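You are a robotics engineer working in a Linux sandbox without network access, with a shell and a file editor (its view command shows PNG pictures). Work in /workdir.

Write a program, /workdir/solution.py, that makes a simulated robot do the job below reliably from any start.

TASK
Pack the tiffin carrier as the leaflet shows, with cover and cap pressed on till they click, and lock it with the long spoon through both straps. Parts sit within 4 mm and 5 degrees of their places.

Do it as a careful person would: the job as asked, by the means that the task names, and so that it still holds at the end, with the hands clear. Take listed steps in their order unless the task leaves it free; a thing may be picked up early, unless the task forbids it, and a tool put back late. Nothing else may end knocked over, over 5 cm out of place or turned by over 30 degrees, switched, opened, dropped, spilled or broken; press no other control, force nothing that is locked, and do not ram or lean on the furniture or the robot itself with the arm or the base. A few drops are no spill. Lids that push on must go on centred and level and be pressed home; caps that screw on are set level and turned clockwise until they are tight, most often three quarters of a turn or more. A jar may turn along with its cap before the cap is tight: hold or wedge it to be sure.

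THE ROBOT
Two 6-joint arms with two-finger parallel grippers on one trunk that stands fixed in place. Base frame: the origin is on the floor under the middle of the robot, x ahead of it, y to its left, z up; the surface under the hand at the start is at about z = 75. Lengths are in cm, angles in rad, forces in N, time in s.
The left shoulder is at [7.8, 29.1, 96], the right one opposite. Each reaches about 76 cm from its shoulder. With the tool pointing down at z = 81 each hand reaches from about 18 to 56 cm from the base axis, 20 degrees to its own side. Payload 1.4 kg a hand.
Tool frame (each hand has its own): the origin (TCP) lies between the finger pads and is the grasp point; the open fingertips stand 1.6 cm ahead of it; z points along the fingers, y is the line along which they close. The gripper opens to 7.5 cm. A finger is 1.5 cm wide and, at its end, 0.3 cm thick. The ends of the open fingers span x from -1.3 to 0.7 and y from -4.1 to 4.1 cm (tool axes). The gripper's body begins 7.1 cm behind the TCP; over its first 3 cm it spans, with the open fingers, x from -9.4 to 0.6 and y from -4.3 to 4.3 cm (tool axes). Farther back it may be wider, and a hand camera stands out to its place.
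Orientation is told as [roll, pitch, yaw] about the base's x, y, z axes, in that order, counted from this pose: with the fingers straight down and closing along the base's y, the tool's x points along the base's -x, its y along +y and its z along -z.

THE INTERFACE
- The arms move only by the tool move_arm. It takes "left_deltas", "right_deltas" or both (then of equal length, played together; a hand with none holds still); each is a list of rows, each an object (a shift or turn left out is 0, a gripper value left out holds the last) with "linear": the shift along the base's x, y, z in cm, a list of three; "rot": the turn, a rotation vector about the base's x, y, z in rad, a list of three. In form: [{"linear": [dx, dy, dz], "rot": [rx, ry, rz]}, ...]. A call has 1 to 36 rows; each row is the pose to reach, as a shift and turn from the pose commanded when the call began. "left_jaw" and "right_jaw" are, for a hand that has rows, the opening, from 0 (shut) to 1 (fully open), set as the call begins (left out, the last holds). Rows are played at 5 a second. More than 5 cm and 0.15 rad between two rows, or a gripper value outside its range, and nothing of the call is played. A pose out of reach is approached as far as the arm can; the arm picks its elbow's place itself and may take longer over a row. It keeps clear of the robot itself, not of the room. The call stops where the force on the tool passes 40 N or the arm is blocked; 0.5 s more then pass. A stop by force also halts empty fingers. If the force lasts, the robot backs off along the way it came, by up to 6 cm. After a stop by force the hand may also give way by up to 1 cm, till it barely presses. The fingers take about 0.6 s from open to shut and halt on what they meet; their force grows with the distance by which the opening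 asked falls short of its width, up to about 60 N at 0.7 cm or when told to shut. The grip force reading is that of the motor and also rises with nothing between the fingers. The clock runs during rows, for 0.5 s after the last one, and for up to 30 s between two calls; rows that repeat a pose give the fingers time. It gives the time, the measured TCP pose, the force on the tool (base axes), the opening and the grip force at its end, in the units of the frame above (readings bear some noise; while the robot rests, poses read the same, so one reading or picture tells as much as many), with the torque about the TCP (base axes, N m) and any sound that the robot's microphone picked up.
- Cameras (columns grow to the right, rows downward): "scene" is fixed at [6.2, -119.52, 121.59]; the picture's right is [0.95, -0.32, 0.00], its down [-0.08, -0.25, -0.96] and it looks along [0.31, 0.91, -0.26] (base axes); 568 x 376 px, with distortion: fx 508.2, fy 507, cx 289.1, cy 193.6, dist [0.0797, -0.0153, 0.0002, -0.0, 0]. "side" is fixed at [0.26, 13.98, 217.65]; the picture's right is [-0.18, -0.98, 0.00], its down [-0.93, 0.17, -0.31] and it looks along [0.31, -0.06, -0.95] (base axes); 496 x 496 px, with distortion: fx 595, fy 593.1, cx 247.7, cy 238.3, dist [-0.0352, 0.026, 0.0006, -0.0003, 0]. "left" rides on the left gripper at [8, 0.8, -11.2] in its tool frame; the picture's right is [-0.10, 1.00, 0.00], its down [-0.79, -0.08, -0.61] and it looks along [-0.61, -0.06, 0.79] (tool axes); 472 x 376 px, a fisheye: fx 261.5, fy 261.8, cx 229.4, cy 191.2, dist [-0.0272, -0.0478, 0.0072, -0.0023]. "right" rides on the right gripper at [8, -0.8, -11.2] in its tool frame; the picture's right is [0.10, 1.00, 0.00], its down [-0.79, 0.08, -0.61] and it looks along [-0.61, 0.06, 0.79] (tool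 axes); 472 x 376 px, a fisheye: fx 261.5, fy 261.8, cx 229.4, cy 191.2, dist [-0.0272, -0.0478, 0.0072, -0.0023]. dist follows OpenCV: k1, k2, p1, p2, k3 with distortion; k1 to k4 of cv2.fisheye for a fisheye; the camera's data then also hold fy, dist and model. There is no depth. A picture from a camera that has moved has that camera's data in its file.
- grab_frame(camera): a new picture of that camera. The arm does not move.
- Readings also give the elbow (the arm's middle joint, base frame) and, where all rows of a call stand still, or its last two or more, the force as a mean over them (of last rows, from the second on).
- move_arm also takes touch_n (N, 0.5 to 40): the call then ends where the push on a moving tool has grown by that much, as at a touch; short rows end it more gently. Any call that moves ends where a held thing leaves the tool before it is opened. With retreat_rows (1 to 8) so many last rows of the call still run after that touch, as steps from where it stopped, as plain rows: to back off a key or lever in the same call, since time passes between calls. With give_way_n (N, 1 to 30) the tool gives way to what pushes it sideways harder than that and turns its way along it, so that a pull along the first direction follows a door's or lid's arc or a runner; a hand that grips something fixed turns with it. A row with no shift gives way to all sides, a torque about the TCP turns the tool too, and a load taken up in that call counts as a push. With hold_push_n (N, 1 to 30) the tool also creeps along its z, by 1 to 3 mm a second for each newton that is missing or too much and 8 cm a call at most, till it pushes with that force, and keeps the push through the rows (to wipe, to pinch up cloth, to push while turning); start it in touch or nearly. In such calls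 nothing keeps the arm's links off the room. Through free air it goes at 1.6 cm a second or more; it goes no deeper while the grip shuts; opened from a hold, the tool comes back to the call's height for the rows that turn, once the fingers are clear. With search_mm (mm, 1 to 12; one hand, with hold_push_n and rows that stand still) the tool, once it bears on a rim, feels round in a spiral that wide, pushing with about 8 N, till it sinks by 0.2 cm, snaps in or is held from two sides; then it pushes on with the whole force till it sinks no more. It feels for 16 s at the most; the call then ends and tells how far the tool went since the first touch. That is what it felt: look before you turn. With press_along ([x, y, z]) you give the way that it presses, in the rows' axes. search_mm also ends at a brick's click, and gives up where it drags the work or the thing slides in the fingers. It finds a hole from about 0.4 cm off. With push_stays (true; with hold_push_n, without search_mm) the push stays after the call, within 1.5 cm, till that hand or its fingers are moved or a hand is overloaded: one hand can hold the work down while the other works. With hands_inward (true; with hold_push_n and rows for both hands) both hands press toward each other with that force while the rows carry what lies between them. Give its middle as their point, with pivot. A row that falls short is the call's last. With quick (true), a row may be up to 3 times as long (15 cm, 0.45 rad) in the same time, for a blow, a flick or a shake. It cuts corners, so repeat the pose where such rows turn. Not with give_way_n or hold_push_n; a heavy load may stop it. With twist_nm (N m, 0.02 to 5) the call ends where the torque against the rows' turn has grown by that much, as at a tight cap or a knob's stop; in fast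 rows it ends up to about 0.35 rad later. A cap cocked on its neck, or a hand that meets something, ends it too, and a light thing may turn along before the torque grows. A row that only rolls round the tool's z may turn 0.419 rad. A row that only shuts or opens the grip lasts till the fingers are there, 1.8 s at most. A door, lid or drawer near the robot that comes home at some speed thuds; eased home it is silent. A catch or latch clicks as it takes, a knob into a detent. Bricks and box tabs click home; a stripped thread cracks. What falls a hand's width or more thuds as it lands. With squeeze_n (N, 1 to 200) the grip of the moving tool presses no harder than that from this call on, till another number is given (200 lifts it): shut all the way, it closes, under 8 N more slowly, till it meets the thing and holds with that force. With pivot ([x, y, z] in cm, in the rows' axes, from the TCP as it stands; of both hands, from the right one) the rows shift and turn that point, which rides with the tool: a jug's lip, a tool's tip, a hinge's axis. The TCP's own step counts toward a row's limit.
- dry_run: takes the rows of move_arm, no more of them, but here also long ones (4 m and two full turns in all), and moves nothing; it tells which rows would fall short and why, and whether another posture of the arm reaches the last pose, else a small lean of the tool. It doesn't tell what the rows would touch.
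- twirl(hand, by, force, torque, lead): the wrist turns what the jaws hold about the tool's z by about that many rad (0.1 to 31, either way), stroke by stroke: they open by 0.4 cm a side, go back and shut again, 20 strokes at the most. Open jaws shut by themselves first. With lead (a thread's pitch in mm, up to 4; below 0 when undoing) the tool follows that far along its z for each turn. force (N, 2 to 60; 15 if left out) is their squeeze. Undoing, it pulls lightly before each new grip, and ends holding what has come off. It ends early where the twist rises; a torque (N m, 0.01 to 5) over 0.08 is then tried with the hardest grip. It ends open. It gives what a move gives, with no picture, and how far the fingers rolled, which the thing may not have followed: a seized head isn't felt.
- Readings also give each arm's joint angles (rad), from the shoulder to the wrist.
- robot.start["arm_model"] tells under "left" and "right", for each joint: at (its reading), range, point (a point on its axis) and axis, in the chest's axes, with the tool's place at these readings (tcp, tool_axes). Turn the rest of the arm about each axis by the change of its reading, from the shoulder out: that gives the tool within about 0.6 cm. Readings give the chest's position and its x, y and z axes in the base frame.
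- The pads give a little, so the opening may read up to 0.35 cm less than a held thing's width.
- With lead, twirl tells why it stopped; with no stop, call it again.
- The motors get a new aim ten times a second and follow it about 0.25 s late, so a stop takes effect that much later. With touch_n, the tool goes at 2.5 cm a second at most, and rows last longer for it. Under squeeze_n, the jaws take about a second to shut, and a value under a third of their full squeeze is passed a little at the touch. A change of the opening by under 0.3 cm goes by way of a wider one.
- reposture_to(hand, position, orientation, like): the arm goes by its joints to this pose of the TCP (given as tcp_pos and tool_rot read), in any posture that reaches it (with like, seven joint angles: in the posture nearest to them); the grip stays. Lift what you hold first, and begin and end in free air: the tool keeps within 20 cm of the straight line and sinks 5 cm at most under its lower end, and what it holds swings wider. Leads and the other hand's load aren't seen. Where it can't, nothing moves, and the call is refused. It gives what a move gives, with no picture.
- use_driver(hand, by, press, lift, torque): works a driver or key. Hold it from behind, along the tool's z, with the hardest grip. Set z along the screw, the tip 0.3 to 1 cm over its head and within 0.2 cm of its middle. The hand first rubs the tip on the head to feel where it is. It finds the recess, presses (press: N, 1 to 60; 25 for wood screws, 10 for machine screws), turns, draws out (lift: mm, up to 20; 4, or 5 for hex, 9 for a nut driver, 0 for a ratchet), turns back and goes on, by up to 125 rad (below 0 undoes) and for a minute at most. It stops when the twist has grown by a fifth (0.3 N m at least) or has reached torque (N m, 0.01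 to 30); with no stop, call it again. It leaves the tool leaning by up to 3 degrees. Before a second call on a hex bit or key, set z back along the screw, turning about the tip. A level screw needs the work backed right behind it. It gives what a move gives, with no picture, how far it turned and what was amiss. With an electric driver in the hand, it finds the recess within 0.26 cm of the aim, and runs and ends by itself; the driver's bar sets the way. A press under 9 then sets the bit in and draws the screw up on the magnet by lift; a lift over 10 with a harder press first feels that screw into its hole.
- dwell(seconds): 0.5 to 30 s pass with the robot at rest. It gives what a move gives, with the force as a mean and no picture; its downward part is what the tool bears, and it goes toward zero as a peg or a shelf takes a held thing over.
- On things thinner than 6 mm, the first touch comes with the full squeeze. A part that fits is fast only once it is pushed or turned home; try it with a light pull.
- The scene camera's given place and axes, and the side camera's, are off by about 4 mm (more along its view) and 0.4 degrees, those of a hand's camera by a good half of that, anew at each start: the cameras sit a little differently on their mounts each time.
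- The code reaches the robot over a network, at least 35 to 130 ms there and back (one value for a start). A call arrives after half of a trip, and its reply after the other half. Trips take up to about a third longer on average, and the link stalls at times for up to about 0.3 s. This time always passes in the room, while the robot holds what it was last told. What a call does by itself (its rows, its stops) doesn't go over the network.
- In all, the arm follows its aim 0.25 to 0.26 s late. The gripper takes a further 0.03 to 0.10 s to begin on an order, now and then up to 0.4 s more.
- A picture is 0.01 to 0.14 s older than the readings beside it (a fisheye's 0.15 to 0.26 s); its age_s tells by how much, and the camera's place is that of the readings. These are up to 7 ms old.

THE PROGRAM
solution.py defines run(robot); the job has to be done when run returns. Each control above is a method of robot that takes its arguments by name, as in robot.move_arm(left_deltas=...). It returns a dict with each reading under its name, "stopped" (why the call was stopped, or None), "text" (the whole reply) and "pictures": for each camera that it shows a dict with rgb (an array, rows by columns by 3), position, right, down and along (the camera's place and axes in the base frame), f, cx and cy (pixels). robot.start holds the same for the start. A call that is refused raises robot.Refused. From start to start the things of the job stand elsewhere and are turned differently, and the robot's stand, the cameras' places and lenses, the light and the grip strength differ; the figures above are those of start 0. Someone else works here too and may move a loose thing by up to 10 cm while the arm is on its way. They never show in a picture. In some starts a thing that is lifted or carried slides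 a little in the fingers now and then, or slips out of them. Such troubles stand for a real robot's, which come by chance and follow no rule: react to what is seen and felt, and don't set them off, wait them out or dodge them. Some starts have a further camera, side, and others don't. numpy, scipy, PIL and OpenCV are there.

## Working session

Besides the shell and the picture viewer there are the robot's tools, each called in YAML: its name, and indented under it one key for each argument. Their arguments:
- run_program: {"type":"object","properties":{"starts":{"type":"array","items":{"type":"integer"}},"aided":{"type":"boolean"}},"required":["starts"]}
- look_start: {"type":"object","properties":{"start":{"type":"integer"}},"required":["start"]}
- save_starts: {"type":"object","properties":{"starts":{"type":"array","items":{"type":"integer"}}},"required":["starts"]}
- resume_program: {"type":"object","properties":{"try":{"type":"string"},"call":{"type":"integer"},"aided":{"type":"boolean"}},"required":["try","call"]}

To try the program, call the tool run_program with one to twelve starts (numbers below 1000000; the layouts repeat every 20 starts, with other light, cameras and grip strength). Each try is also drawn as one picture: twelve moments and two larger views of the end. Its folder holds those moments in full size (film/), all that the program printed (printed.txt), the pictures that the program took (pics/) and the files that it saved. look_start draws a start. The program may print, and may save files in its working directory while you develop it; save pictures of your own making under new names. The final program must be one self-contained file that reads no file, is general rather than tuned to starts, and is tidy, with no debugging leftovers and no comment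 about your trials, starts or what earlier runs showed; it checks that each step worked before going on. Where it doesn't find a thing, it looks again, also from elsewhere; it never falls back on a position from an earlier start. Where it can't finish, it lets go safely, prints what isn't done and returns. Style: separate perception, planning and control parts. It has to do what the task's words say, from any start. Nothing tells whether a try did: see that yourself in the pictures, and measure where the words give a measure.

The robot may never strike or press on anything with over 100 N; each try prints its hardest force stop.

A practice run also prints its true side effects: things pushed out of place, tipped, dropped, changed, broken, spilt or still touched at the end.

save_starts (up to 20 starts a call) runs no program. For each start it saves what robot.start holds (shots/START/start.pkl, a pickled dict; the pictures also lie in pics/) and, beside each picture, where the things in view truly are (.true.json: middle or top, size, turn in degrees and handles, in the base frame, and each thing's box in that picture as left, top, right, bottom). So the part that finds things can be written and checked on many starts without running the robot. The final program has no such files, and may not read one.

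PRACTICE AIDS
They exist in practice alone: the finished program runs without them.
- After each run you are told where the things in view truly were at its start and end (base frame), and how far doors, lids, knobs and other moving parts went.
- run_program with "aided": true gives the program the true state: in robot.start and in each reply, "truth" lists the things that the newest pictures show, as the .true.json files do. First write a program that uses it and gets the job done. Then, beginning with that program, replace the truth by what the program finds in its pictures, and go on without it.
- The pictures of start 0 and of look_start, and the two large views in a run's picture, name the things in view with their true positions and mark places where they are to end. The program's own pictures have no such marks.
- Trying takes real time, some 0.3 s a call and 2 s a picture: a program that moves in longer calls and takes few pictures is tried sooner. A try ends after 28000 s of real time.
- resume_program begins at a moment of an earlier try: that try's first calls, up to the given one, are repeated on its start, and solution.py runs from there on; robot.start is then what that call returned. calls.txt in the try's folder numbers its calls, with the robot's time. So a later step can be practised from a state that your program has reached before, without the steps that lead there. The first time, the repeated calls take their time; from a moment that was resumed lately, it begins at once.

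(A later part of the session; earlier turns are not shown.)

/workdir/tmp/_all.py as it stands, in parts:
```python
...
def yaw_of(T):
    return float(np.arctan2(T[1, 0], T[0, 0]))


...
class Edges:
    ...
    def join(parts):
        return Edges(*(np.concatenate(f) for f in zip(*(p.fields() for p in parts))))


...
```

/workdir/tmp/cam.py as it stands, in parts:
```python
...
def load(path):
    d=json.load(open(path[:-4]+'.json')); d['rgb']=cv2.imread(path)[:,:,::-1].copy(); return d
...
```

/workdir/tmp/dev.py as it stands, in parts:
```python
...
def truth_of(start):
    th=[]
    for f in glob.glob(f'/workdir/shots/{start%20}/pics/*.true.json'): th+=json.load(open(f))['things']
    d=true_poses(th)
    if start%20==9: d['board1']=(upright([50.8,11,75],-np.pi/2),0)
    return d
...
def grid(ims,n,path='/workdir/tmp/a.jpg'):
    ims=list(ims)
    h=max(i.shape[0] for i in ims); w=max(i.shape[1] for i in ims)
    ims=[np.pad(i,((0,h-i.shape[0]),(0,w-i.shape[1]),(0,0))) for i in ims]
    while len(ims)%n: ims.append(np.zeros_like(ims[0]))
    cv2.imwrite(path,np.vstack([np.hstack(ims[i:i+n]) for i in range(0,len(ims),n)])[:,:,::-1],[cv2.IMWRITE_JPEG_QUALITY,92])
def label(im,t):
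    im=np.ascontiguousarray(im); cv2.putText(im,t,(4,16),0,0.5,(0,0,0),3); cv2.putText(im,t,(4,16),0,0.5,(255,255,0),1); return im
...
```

```bash
cd /workdir; cat tmp/dev.py tmp/kin.py tmp/base.py tmp/t3.py tmp/t4.py
```

```text
import sys,glob,pickle,json,time,os
_src=''.join(open(f).read() for f in sorted(glob.glob('/workdir/src/*.py')))
open('/workdir/tmp/_all.py','w').write(_src)
exec(compile(_src,'/workdir/tmp/_all.py','exec'))
np.set_printoptions(precision=2,suppress=True,linewidth=170)
NAMES={'carrier frame':'frame','dal tin':'dal','rice tin':'rice','bread tin':'bread','carrier lid':'lid','dal cover':'cover','pot cap':'cap','pickle pot':'pot','locking spoon':'spoon','first tiffin board':'board1','second tiffin board':'board2'}
def true_poses(things):
    out={}
    for t in things:
        n=NAMES.get(t['name'])
        if n is None: continue
        c=np.array(t['centre'],float)
        if n.startswith('board'): c[2]=75
        elif n=='spoon': c[2]=76.95
        else: c[2]-=t['size'][2]/2
        out[n]=(upright(c,np.radians(t['yaw'])),t.get('tilt',0))
    return out
def truth_of(start):
    th=[]
    for f in glob.glob(f'/workdir/shots/{start%20}/pics/*.true.json'): th+=json.load(open(f))['things']
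    d=true_poses(th)
    if start%20==9: d['board1']=(upright([50.8,11,75],-np.pi/2),0)
    return d
def draw(pic,fits,k=3,crop=False,flip=True,size=None):
    im=cv2.resize(np.clip(pic.raw*1.15,0,255).astype(np.uint8),None,fx=k,fy=k,interpolation=cv2.INTER_CUBIC); A=[]
    for f in fits:
        if f is None: continue
        px=pic.project(apply(f.relative,f.scan.edges.points)); A.append(px)
        for p,h in zip(px,f.hits):
            cv2.circle(im,tuple(int(v) for v in np.rint(((p+.5)*k-.5)*8)),8 if k<5 else 10,(0,255,0) if h>0.5 else (255,0,0),-1,cv2.LINE_AA,3)
    if crop and A:
        A=np.vstack(A); c=(A.min(0)+A.max(0))/2; h=(A.max(0)-A.min(0)).max()/2+8
        lo=np.maximum(((c-h)*k).astype(int),0); hi=((c+h)*k).astype(int); im=im[lo[1]:hi[1],lo[0]:hi[0]]
    if size: s=size/max(im.shape[:2]); im=cv2.resize(im,None,fx=s,fy=s,interpolation=cv2.INTER_AREA)
    return im[::-1,::-1].copy() if flip and pic.fisheye else im
def grid(ims,n,path='/workdir/tmp/a.jpg'):
    ims=list(ims)
    h=max(i.shape[0] for i in ims); w=max(i.shape[1] for i in ims)
    ims=[np.pad(i,((0,h-i.shape[0]),(0,w-i.shape[1]),(0,0))) for i in ims]
    while len(ims)%n: ims.append(np.zeros_like(ims[0]))
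    cv2.imwrite(path,np.vstack([np.hstack(ims[i:i+n]) for i in range(0,len(ims),n)])[:,:,::-1],[cv2.IMWRITE_JPEG_QUALITY,92])
def label(im,t):
    im=np.ascontiguousarray(im); cv2.putText(im,t,(4,16),0,0.5,(0,0,0),3); cv2.putText(im,t,(4,16),0,0.5,(255,255,0),1); return im
def read_tool(r,h): return pose(r[h+'_tcp_pos'],Rotation.from_euler('xyz',r[h+'_tool_rot']).as_matrix()@TOOL_DOWN)
import numpy as np
from scipy.spatial.transform import Rotation as Rot
R0=np.diag([-1.,1.,-1.])
def rpy(r,p,y): return Rot.from_euler('xyz',[r,p,y]).as_matrix()@R0
def rv(w):
    t=np.linalg.norm(w)
    if t<1e-12: return np.eye(3)
    k=w/t; K=np.array([[0,-k[2],k[1]],[k[2],0,-k[0]],[-k[1],k[0],0]])
    return np.eye(3)+np.sin(t)*K+(1-np.cos(t))*K@K
def lg(R): return Rot.from_matrix(R).as_rotvec()
J=[0,1,3,4,5,6]
class Kin:
    def __init__(s,start,hand):
        m=start['arm_model'][hand]; c=np.array(start['chest position'])
        s.at=np.array(m['at'])[J]; s.rng=np.array(m['range'])[J]
        s.pt=np.array(m['point'])[J]+c; s.ax=np.array(m['axis'])[J]; s.ax/=np.linalg.norm(s.ax,axis=1)[:,None]
        s.tcp=np.array(m['tcp'])+c; s.R=Rot.from_matrix(np.array(m['tool_axes']).T).as_matrix()
    def fk(s,q,full=False):
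        R=np.eye(3); t=np.zeros(3); P=[];A=[]
        for i in range(6):
            P.append(R@s.pt[i]+t); A.append(R@s.ax[i])
            Q=rv(s.ax[i]*(q[i]-s.at[i])); t=t+R@(s.pt[i]-Q@s.pt[i]); R=R@Q
        p=R@s.tcp+t
        if full: return p,R@s.R,np.array(P),np.array(A)
        return p,R@s.R
    def ik(s,p,R,q=None):
        q=s.at.copy() if q is None else np.array(q,float)
        for it in range(60):
            pp,RR,P,A=s.fk(q,True)
            e=np.r_[p-pp,20*lg(R@RR.T)]
            if np.linalg.norm(e)<1e-3: break
            Jm=np.vstack([np.cross(A,pp-P).T,20*A.T])
            dq=np.linalg.solve(Jm.T@Jm+0.5*np.eye(6),Jm.T@e)
            dq*=min(1,0.4/np.abs(dq).max())
            q=np.clip(q+dq,s.rng[:,0],s.rng[:,1])
        return q,np.linalg.norm(e)
import sys; sys.path.insert(0,'/workdir/tmp')
import numpy as np, cv2, pickle, os, time
from kin import *
np.set_printoptions(precision=2,suppress=True,linewidth=150)
class Arm:
    def __init__(s,robot,hand):
        s.robot=robot; s.hand=hand; s.last=robot.start; s.K=Kin(pickle.load(open('/workdir/shots/0/start.pkl','rb')) if 'arm_model' not in robot.start else robot.start,hand)
        s.p=np.array(robot.start[hand+'_tcp_pos'],float); s.R=rpy(*robot.start[hand+'_tool_rot'])
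    def go(s,p,R=None,jaw=None,step=3.0,hold=1,**kw):
        p=np.array(p,float); R=s.R if R is None else R
        q,e=s.K.ik(p,R)
        if e>0.1: print('UNREACH',p,e); return s.last
        d=p-s.p; w=lg(R@s.R.T)
        n=int(max(1,np.ceil(np.linalg.norm(d)/step),np.ceil(np.linalg.norm(w)/0.12)))
        rows=[{'linear':(d*k/n).tolist(),'rot':(w*k/n).tolist()} for k in list(range(1,n+1))+[n]*hold]
        a={s.hand+'_deltas':rows}
        if jaw is not None: a[s.hand+'_jaw']=jaw
        r=s.robot.move_arm(**a,**kw); s.last=r; s.p=p; s.R=R
        h=s.hand
        extra={k:v for k,v in r.items() if not k.startswith(('left','right','chest')) and k not in('text','pictures','time_s','truth') and v is not None}
        print(h,p,'err',np.array(r[h+'_tcp_pos'])-p,np.degrees(lg(rpy(*r[h+'_tool_rot'])@R.T)),'F',r[h+'_force'],'open',r[h+'_opening'],r['time_s'],extra)
        return r
    def look(s,t,d,R):
        """camera at distance d from t, which then lies on the ray 22 deg above the picture's middle"""
        ray=R@np.array([-np.sin(0.25),0,np.cos(0.25)])
        cam=np.array(t)-ray*d
        s.go(cam-R@np.array([8,0.8 if s.hand=='left' else -0.8,-11.2]),R)
        return s.robot.grab_frame(camera=s.hand)
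from dev import *
S=all_shapes()
def hider(tool,opening,cam,others):
    hs=hand_solids(opening)
    def f(pc):
        w=apply(cam,pc); h=np.zeros(len(w),bool); Ti=inverse(tool); pt=apply(Ti,w); e=apply(Ti,cam[:3,3])
        for s in hs: h|=s.hides(pt,e)
        for sh,T in others:
            Ti=inverse(T); h|=sh.hides(apply(Ti,w),apply(Ti,cam[:3,3]))
        return h
    return f
def locate(pic,tool,tr,C,P):
    """sequential camera EKF; C camera pose, P cov of twist"""
    mount=inverse(pic.given)@tool; out={}
    order=sorted(tr,key=lambda n:(n not in('board1','board2','dal','rice','bread','lid'),n=='frame',np.linalg.norm(tr[n][0][:3,3]-C[:3,3])+10*(n[:5]=='board')))
    for rep in range(2):
      if rep: P=P+np.diag([.15,.15,.15,.005,.005,.005])**2
      for n in order:
        T,tilt=tr[n]
        if tilt: continue
        M=inverse(C)@T
        if not pic.holds(pic.project(M[:3,3]),-30) and n[:5]!='board': continue
        H=-adjoint(inverse(M)); Q=np.diag([.06,.06,.05,.002,.002,.008])**2
        sp=H@P@H.T+Q
        f=fit_shape(pic,S[n],M,sp,hider(C@mount,7.5,C,[(S[m],tr[m][0]) for m in tr if m!=n and m[:5]!='board']))
        if f is None or f.share()<0.5 or f.count<25: continue
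        Li=f.information; z=twist_between(M,f.relative)
        g=(Li+np.linalg.inv(sp))@z
        W=np.linalg.inv(np.eye(6)+Li@sp)
        C=twisted(C,P@H.T@W@g); P=P-P@H.T@W@Li@H@P
        if rep: out[n]=f
    return C,P,out
if __name__=='__main__':
  for st in map(int,sys.argv[1:]):
    S0,log,moves=pickle.load(open(f'/workdir/runs/007_start{st}/log.pkl','rb')); tr=truth_of(st); res=[]; ims=[]
    for h,d,mi in log:
        pic=Picture(h,d); tool=read_tool(moves[mi][3],h); A=adjoint(inverse(pic.given)@tool)
        P=A@np.diag([.4,.4,.4,.035,.035,.035])**2@A.T
        C,P,out=locate(pic,tool,tr,pic.given,P)
        tt=C@inverse(pic.given)@tool; e=np.r_[tt[:3,3]-tool[:3,3],np.degrees(turn_of(tt[:3,:3]@tool[:3,:3].T))]
        if st==0: print(h[0],e,' '.join('%s%.0f'%(n[:3],10*f.share()) for n,f in out.items()))
        res.append((h,mi,pic.given,tool,C,P,{n:(f.relative,f.information,f.share(),f.count) for n,f in out.items()}))
        ims.append(draw(pic,out.values(),2))
    pickle.dump(res,open(f'/workdir/tmp/cal{st}.pkl','wb')); grid(ims[1::9],2,f'/workdir/tmp/cal{st}.jpg')
from dev import *
from kin import Kin,J
def grav(K,q):
    p,R,P,A=K.fk(q,True)
    # rough masses: upper arm, forearm, wrist1, wrist2, gripper
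    coms=[(1,(P[1]+P[2])/2,1.5),(2,(P[2]+P[3])/2,1.0),(3,(P[3]+P[4])/2,0.45),(4,(P[4]+P[5])/2,0.4),(5,p+R@[-4.2,0,-9.5],0.7)]
    return np.array([sum(A[j]@np.cross(c-P[j],[0,0,-9.81*m])/100 for k,c,m in coms if k>=j) for j in range(6)])
def rows(st):
    S0,log,moves=pickle.load(open(f'/workdir/runs/007_start{st}/log.pkl','rb')); res=pickle.load(open(f'cal{st}.pkl','rb')); out=[]
    for h,mi,given,tool,C,P,fits in res:
        K=Kin(S0,h); r=moves[mi][3]; q=K.ik(tool[:3,3],tool[:3,:3],np.array(r[h+'_joint angles'])[J])[0]
        qc=K.ik(moves[mi][1],moves[mi][2],q)[0]
        p,R,Pp,A=K.fk(q,True); Rc=given[:3,:3]
        Jc=np.vstack([(np.cross(A,given[:3,3]-Pp)@Rc).T,(A@Rc).T])
        out.append(dict(h=h,q=q,lag=qc-q,Jc=Jc,e=twist_between(given,C),tau=grav(K,q),fits=fits,given=given,C=C,tool=tool))
    return out
def solve(st,h,D,feat,prior,nuis=(0.02,0.0007),verbose=True):
    tr=truth_of(st); names=sorted({n for d in D for n in d['fits']}); m=len(prior); n=m+6*len(names)+6*len(D)
    Hs=np.diag(np.r_[1/np.array(prior)**2,np.tile(1/np.array([.04,.04,.04,.002,.002,.006])**2,len(names)),np.tile(1/np.repeat(nuis,3)**2,len(D))]); g=np.zeros(n); c=0; R=[]
    for k,d in enumerate(D):
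        F=feat(d)
        for nm,(rel,Li,sh,cnt) in d['fits'].items():
            M=inverse(d['C'])@tr[nm][0]; z=twist_between(M,rel); Ad=-adjoint(inverse(M))
            fl=np.diag([.03,.03,.04,.004,.004,.004])**2; W=np.linalg.solve(np.eye(6)+Li@fl,Li)
            H=np.zeros((6,n)); H[:,:m]=Ad@F; i=m+6*names.index(nm); H[:,i:i+6]=np.eye(6); i=m+6*len(names)+6*k; H[:,i:i+6]=Ad
            z=z+Ad@d['e']; R.append((H,z,W))
    w=np.ones(len(R))
    for it in range(5):
        Hh=Hs+sum(a*H.T@W@H for a,(H,z,W) in zip(w,R)); x=np.linalg.solve(Hh,sum(a*H.T@W@z for a,(H,z,W) in zip(w,R)))
        chi=np.array([(z-H@x)@W@(z-H@x) for H,z,W in R]); w=1/(1+chi/12)
    nu=x[m+6*len(names):].reshape(-1,6)
    return x[:m],np.sqrt(np.diag(np.linalg.inv(Hh)))[:m],(12*np.log1p(chi/12)).sum()+x@Hs@x,nu,dict(zip(names,x[m:m+6*len(names)].reshape(-1,6)))
if __name__=='__main__':
  np.set_printoptions(precision=1)
  for st in (0,5,9):
    A=rows(st)
    for h in ('left','right'):
        D=[d for d in A if d['h']==h]; print(st,h, 'tau',np.mean([d['tau'] for d in D],0),np.std([d['tau'] for d in D],0))
        base=[.04]*6+[.25]*3+[.005]*3
        for name,ft,pr in (('off',lambda d:np.hstack([d['Jc'],np.eye(6)]),base),
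            ('tau',lambda d:np.hstack([d['Jc'],np.eye(6),d['Jc']*d['tau']]),base+[.02]*6),
            ('lag',lambda d:np.hstack([d['Jc'],np.eye(6),d['Jc']*np.tanh(d['lag']/0.004)]),base+[.01]*6),
            ('both',lambda d:np.hstack([d['Jc'],np.eye(6),d['Jc']*d['tau'],d['Jc']*np.tanh(d['lag']/0.004)]),base+[.02]*6+[.01]*6)):
            x,sd,c,nu,ob=solve(st,h,D,ft,pr,(0.05,0.002))
            print('  ',name,int(c),'nu',nu.std(0)*[10,10,10,1e3,1e3,1e3],*((x[:6]*1e3,x[6:9]*10,x[9:12]*1e3,x[12:18]*1e3,x[18:]*1e3) if name in('both','off') else ()))
```

View /workdir/start0/pics/000_side.png

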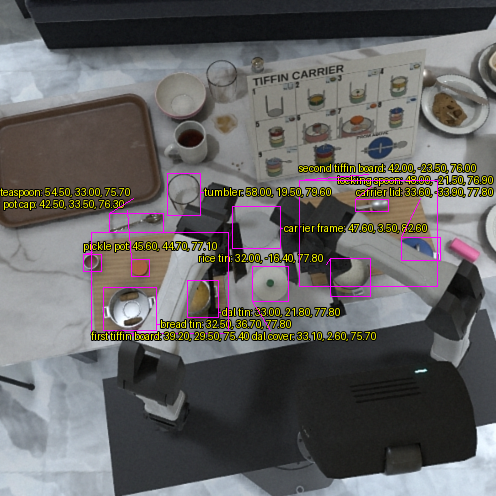

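View /workdir/start0/pics/000_scene.png

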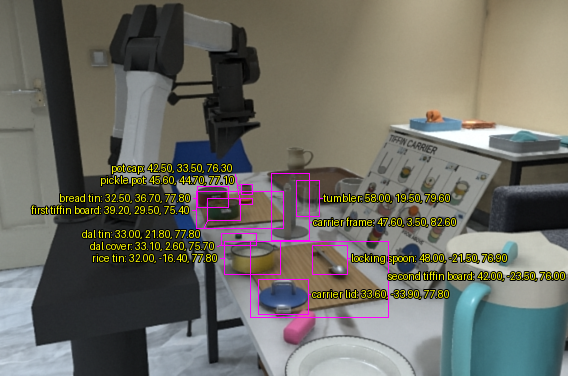

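```bash
cd /workdir; export OMP_NUM_THREADS=1; cat > tmp/lay.py <<'E'
from dev import *
for s in range(20):
    tr=truth_of(s)
    print(s,' '.join('%s(%.0f,%.0f,%.1f|%.0f%s)'%(n,*tr[n][0][:3,3]-[0,0,75],np.degrees(yaw_of(tr[n][0])),' T%s'%tr[n][1] if tr[n][1] else '') for n in ['frame','dal','cover','rice','bread','pot','cap','lid','spoon','board1','board2'] if n in tr))
S=pickle.load(open('/workdir/shots/0/start.pkl','rb'))
print(S['arm_model'])
print(S.keys())
E
cd tmp; python lay.py; ls ../runs/008_start20 ../runs/008_start20/film; cat ../runs/008_start20/calls.txt | head
```

```text
0 frame(48,4,0.0|-116) dal(33,22,0.8|-93) cover(33,3,0.0|23) rice(32,-16,0.8|-171) bread(32,37,0.8|92) pot(46,45,0.8|26) cap(42,34,0.8|-20) lid(34,-34,0.8|73) spoon(48,-22,2.0|-90) board1(39,30,0.0|-93) board2(42,-24,0.0|-90)
1 frame(44,-6,0.0|14) dal(40,13,0.8|-90) cover(52,12,0.8|-90) rice(36,-23,0.8|155) bread(38,31,0.8|144) pot(51,28,0.8|-116) cap(50,38,0.6|-169 T18) lid(39,-42,0.8|-24) spoon(53,-31,2.0|-87) board1(46,21,0.0|-90) board2(47,-33,0.0|-87)
2 frame(54,4,0.0|-32) dal(42,23,0.8|11) cover(40,5,0.0|-82) rice(40,-11,0.8|-91) bread(40,48,0.8|-68) pot(58,52,0.0|177) cap(46,35,0.8|117) lid(46,-34,0.8|94) spoon(55,-21,2.0|-85) board1(45,32,0.0|-89) board2(49,-24,0.0|-85)
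3 frame(42,3,0.0|-89) dal(40,19,0.8|94) cover(41,33,0.8|178) rice(31,-13,0.8|-74) bread(30,39,0.8|-90) pot(25,29,0.8|-159) cap(29,4,0.0|52) lid(31,-34,0.8|30) spoon(46,-21,2.0|-84) board1(36,31,0.0|-90) board2(40,-24,0.0|-84)
4 frame(42,-7,0.0|35) dal(33,25,0.8|-122) cover(47,12,0.8|-90) rice(34,-24,0.8|-121) bread(40,44,0.0|-162) pot(53,36,0.6|-14 T25) cap(38,8,0.8|153) lid(35,-44,0.8|88) spoon(49,-33,2.0|-95) board1(41,21,0.0|-90) board2(43,-34,0.0|-95)
5 frame(57,0,0.0|-109) dal(39,18,0.8|-92) cover(51,17,0.8|-92) rice(40,-1,0.0|18) bread(36,36,0.8|-46) pot(49,43,0.5|-172 T18) cap(58,46,0.0|-107) lid(42,-38,0.8|33) spoon(56,-25,2.0|-81) board1(44,26,0.0|-92) board2(50,-28,0.0|-81)
6 frame(46,-4,0.0|-75) dal(38,14,0.8|-2) cover(32,0,0.0|-74) rice(30,-18,0.8|-71) bread(41,44,0.6|159 T7) pot(25,45,0.0|1) cap(24,30,0.6|170 T17) lid(29,-38,0.8|-140) spoon(45,-28,2.0|-94) board1(36,26,0.0|-90) board2(39,-30,0.0|-94)
7 frame(50,-14,0.0|-131) dal(33,2,0.8|-153) cover(33,-16,0.0|59) rice(41,-29,0.8|-179) bread(32,28,0.7|-114 T9) pot(51,34,0.0|-119) cap(46,14,0.8|59) lid(35,-52,0.8|104) spoon(50,-41,2.0|-93) board1(41,11,0.0|-90) board2(44,-43,0.0|-93)
8 frame(55,-16,0.0|-112) dal(40,5,0.8|-88) cover(52,5,0.8|-88) rice(37,-24,0.5|-14 T6) bread(40,27,0.8|94) pot(49,14,0.8|119) cap(42,16,0.8|-123) lid(41,-47,0.8|-61) spoon(53,-42,2.0|-90) board1(45,13,0.0|-88) board2(47,-44,0.0|-90)
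9 frame(52,-13,0.0|12) dal(45,3,0.8|-90) cover(57,2,0.8|-90) rice(48,-28,0.8|21) bread(48,22,0.8|-95) pot(58,31,0.0|-1) cap(38,14,0.4|-116 T13) lid(52,-53,0.8|167) spoon(62,-40,2.0|-90) board1(51,11,0.0|-90) board2(56,-42,0.0|-90)
10 frame(45,-17,0.0|-145) dal(43,0,0.8|-75) cover(57,3,0.8|-90) rice(43,-35,0.8|-136) bread(43,23,0.8|48) pot(63,30,0.0|117) cap(55,20,0.8|175) lid(41,-52,0.8|-54) spoon(58,-43,2.0|-92) board1(51,12,0.0|-90) board2(52,-45,0.0|-92)
11 frame(49,1,0.0|-84) dal(26,8,0.0|-51) cover(42,16,0.8|171) rice(28,-14,0.8|-84) bread(26,43,0.8|-140) pot(31,24,0.8|152) cap(44,48,0.4|-156 T12) lid(33,-31,0.8|-92) spoon(45,-22,2.0|-92) board1(35,30,0.0|-89) board2(39,-24,0.0|-92)
12 frame(58,1,0.0|-79) dal(42,-1,0.0|55) cover(41,18,0.8|106) rice(44,-18,0.8|-146) bread(36,36,0.8|17) pot(49,38,0.8|-76) cap(58,39,0.5|13 T16) lid(42,-36,0.8|28) spoon(58,-25,2.0|-89) board1(45,26,0.0|-94) board2(52,-28,0.0|-89)
13 frame(35,-4,0.0|142) dal(33,14,0.8|176) cover(47,12,0.8|-90) rice(34,-22,0.8|-111) bread(32,37,0.8|-61) pot(44,38,0.5|155 T22) cap(47,24,0.8|-90) lid(34,-42,0.8|-89) spoon(50,-32,2.0|-89) board1(41,21,0.0|-90) board2(44,-34,0.0|-89)
14 frame(51,-16,0.0|-41) dal(30,8,0.8|17) cover(46,6,0.8|-90) rice(34,-23,0.4|-42 T5) bread(31,32,0.6|140 T8) pot(42,28,0.8|137) cap(36,-10,0.0|-61) lid(34,-51,0.8|38) spoon(50,-41,2.0|-91) board1(40,14,0.0|-90) board2(44,-43,0.0|-91)
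15 frame(54,-10,0.0|-42) dal(36,7,0.8|31) cover(51,8,0.8|-89) rice(34,-13,0.0|134) bread(36,24,0.8|45) pot(53,32,0.8|-61) cap(49,19,0.8|-62) lid(38,-50,0.8|173) spoon(55,-35,2.0|-89) board1(44,16,0.0|-89) board2(49,-38,0.0|-89)
16 frame(43,-7,0.0|71) dal(39,10,0.8|44) cover(56,12,0.8|-89) rice(43,-28,0.8|-179) bread(43,28,0.8|-89) pot(44,40,0.0|160) cap(55,41,0.0|174) lid(46,-45,0.8|-166) spoon(58,-32,2.0|-90) board1(49,20,0.0|-89) board2(52,-34,0.0|-90)
17 frame(52,3,0.0|-89) dal(36,24,0.8|151) cover(52,17,0.8|-23) rice(44,-13,0.8|75) bread(39,46,0.8|26) pot(50,30,0.8|-144) cap(35,4,0.0|83) lid(41,-30,0.8|151) spoon(56,-21,2.0|-92) board1(46,31,0.0|-90) board2(50,-23,0.0|-92)
18 frame(50,-12,0.0|-92) dal(34,13,0.8|30) cover(33,-12,0.0|148) rice(38,-27,0.8|-95) bread(33,30,0.8|74) pot(42,-3,0.0|-168) cap(48,27,0.8|58) lid(36,-47,0.8|-95) spoon(49,-38,2.0|-95) board1(40,18,0.0|-91) board2(42,-39,0.0|-95)
19 frame(48,7,0.0|-12) dal(28,26,0.8|114) cover(42,22,0.8|-90) rice(28,-13,0.8|65 T10) bread(27,44,0.8|-163) pot(30,12,0.0|-106) cap(42,47,0.8|93) lid(34,-34,0.8|-174) spoon(46,-21,2.0|-91) board1(36,31,0.0|-90) board2(40,-23,0.0|-91)
{'left': {'at': [0.47037, 0.16633, 0.0, 1.48161, 1.49976, 1.56818, 0.4681], 'range': [[-2.58309, 3.01942], [-1.53589, 2.05949], [0.0, 0.0], [0.03491, 3.05433], [-1.53589, 1.53589], [0.03491, 3.10669], [-2.05949, 2.05949]], 'point': [[6.0, 30.0, -4.09], [7.78, 29.09, 0.0], [7.78, 29.09, 0.0], [11.68, 27.11, 26.04], [33.86, 15.83, 30.13], [37.35, 14.06, 22.71], [33.8, 15.85, 19.2]], 'axis': [[0.0, 0.0, -1.0], [0.4532, 0.8914, 0.0], [0.0, 0.0, 0.0], [0.4532, 0.8914, 0.0], [0.4532, 0.8914, 0.0], [0.8914, -0.4532, -0.0061], [0.0066, -0.0005, 1.0]], 'slides': [False, False, False, False, False, False, False], 'tcp': [29.32, 15.87, 6.13], 'tool_axes':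 [[-1.0, 0.0022, 0.0066], [0.0022, 1.0, 0.0004], [-0.0066, 0.0005, -1.0]]}, 'right': {'at': [0.78208, 0.33283, 0.0, 1.33238, 1.47306, 1.57813, 0.7765], 'range': [[-2.58309, 3.01942], [-1.53589, 2.05949], [0.0, 0.0], [0.03491, 3.05433], [-1.53589, 1.53589], [0.03491, 3.10669], [-2.05949, 2.05949]], 'point': [[6.0, -30.0, -4.09], [7.42, -28.59, 0.0], [7.42, -28.59, 0.0], [13.54, -22.51, 24.95], [31.24, -4.92, 28.62], [34.06, -2.12, 21.23], [31.29, -4.92, 17.69]], 'axis': [[0.0, 0.0, 1.0], [-0.7047, 0.7095, 0.0], [0.0, 0.0, 0.0], [-0.7047, 0.7095, 0.0], [-0.7047, 0.7095, 0.0], [-0.7095, -0.7047, -0.0035], [0.0076, -0.0027, -1.0]], 'slides': [False, False, False, False, False, False, False], 'tcp': [26.99, -4.98, 4.55], 'tool_axes': [[-1.0, -0.0055, -0.0076], [-0.0055, 1.0, -0.0028], [0.0076, -0.0027, -1.0]]}}
dict_keys(['stopped', 'text', 'time_s', 'left_tcp_pos', 'left_tool_rot', 'left_force', 'left_ft_torque', 'left_opening', 'left_grasp_force', 'left_joint angles', 'left_elbow', 'right_tcp_pos', 'right_tool_rot', 'right_force', 'right_ft_torque', 'right_opening', 'right_grasp_force', 'right_joint angles', 'right_elbow', 'chest position', 'chest axes', 'pictures', 'arm_model'])
../runs/008_start20:
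calls.txt
film
film.png
log.pkl
pics
printed.txt
solution.py

../runs/008_start20/film:
00_0s.png
01_0s.png
02_7s.png
03_7s.png
04_14s.png
05_14s.png
06_21s.png
07_21s.png
08_26s.png
09_26s.png
10_30s.png
11_30s.png
1 2.6 s move_arm
2 4.3 s move_arm
3 4.6 s grab_frame
4 4.7 s grab_frame
5 7.0 s move_arm
6 7.2 s grab_frame
7 9.1 s move_arm
8 9.3 s grab_frame
9 11.6 s move_arm
10 11.7 s grab_frame
```

```bash
cd /workdir/tmp; export OMP_NUM_THREADS=1; cat > v1.py <<'E'
from dev import *
for run in ['005_start0','006_start3','008_start20']:
    log=pickle.load(open(f'/workdir/runs/{run}/log.pkl','rb'))
    ims=[label(np.asarray(l[3]['rgb'])[::-1,::-1].copy(),f'{i} {l[0]}') for i,l in enumerate(log)]
    print(run,len(ims),[l[0] for l in log])
    grid([cv2.resize(i,None,fx=.7,fy=.7,interpolation=cv2.INTER_AREA) for i in ims],5,f'/workdir/tmp/{run}.jpg')
E
python v1.py
```

```text
005_start0 28 ['rice', 'rice', 'rice', 'lid', 'lid', 'lid', 'spoon', 'spoon', 'spoon', 'cover', 'cover', 'cover', 'frame', 'frame', 'frame', 'frame', 'dal', 'dal', 'dal', 'bread', 'bread', 'bread', 'pot', 'pot', 'pot', 'cap', 'cap', 'cap']
006_start3 13 ['f', 'f', 'f', 'f', 'f', 'f', 'f', 'g', 'g', 'g', 'g', 'g', 'g']
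008_start20 12 ['dal', 'dal', 'dal', 'bread', 'bread', 'rice', 'lid', 'lid', 'lid', 'spoon', 'spoon', 'spoon']
```

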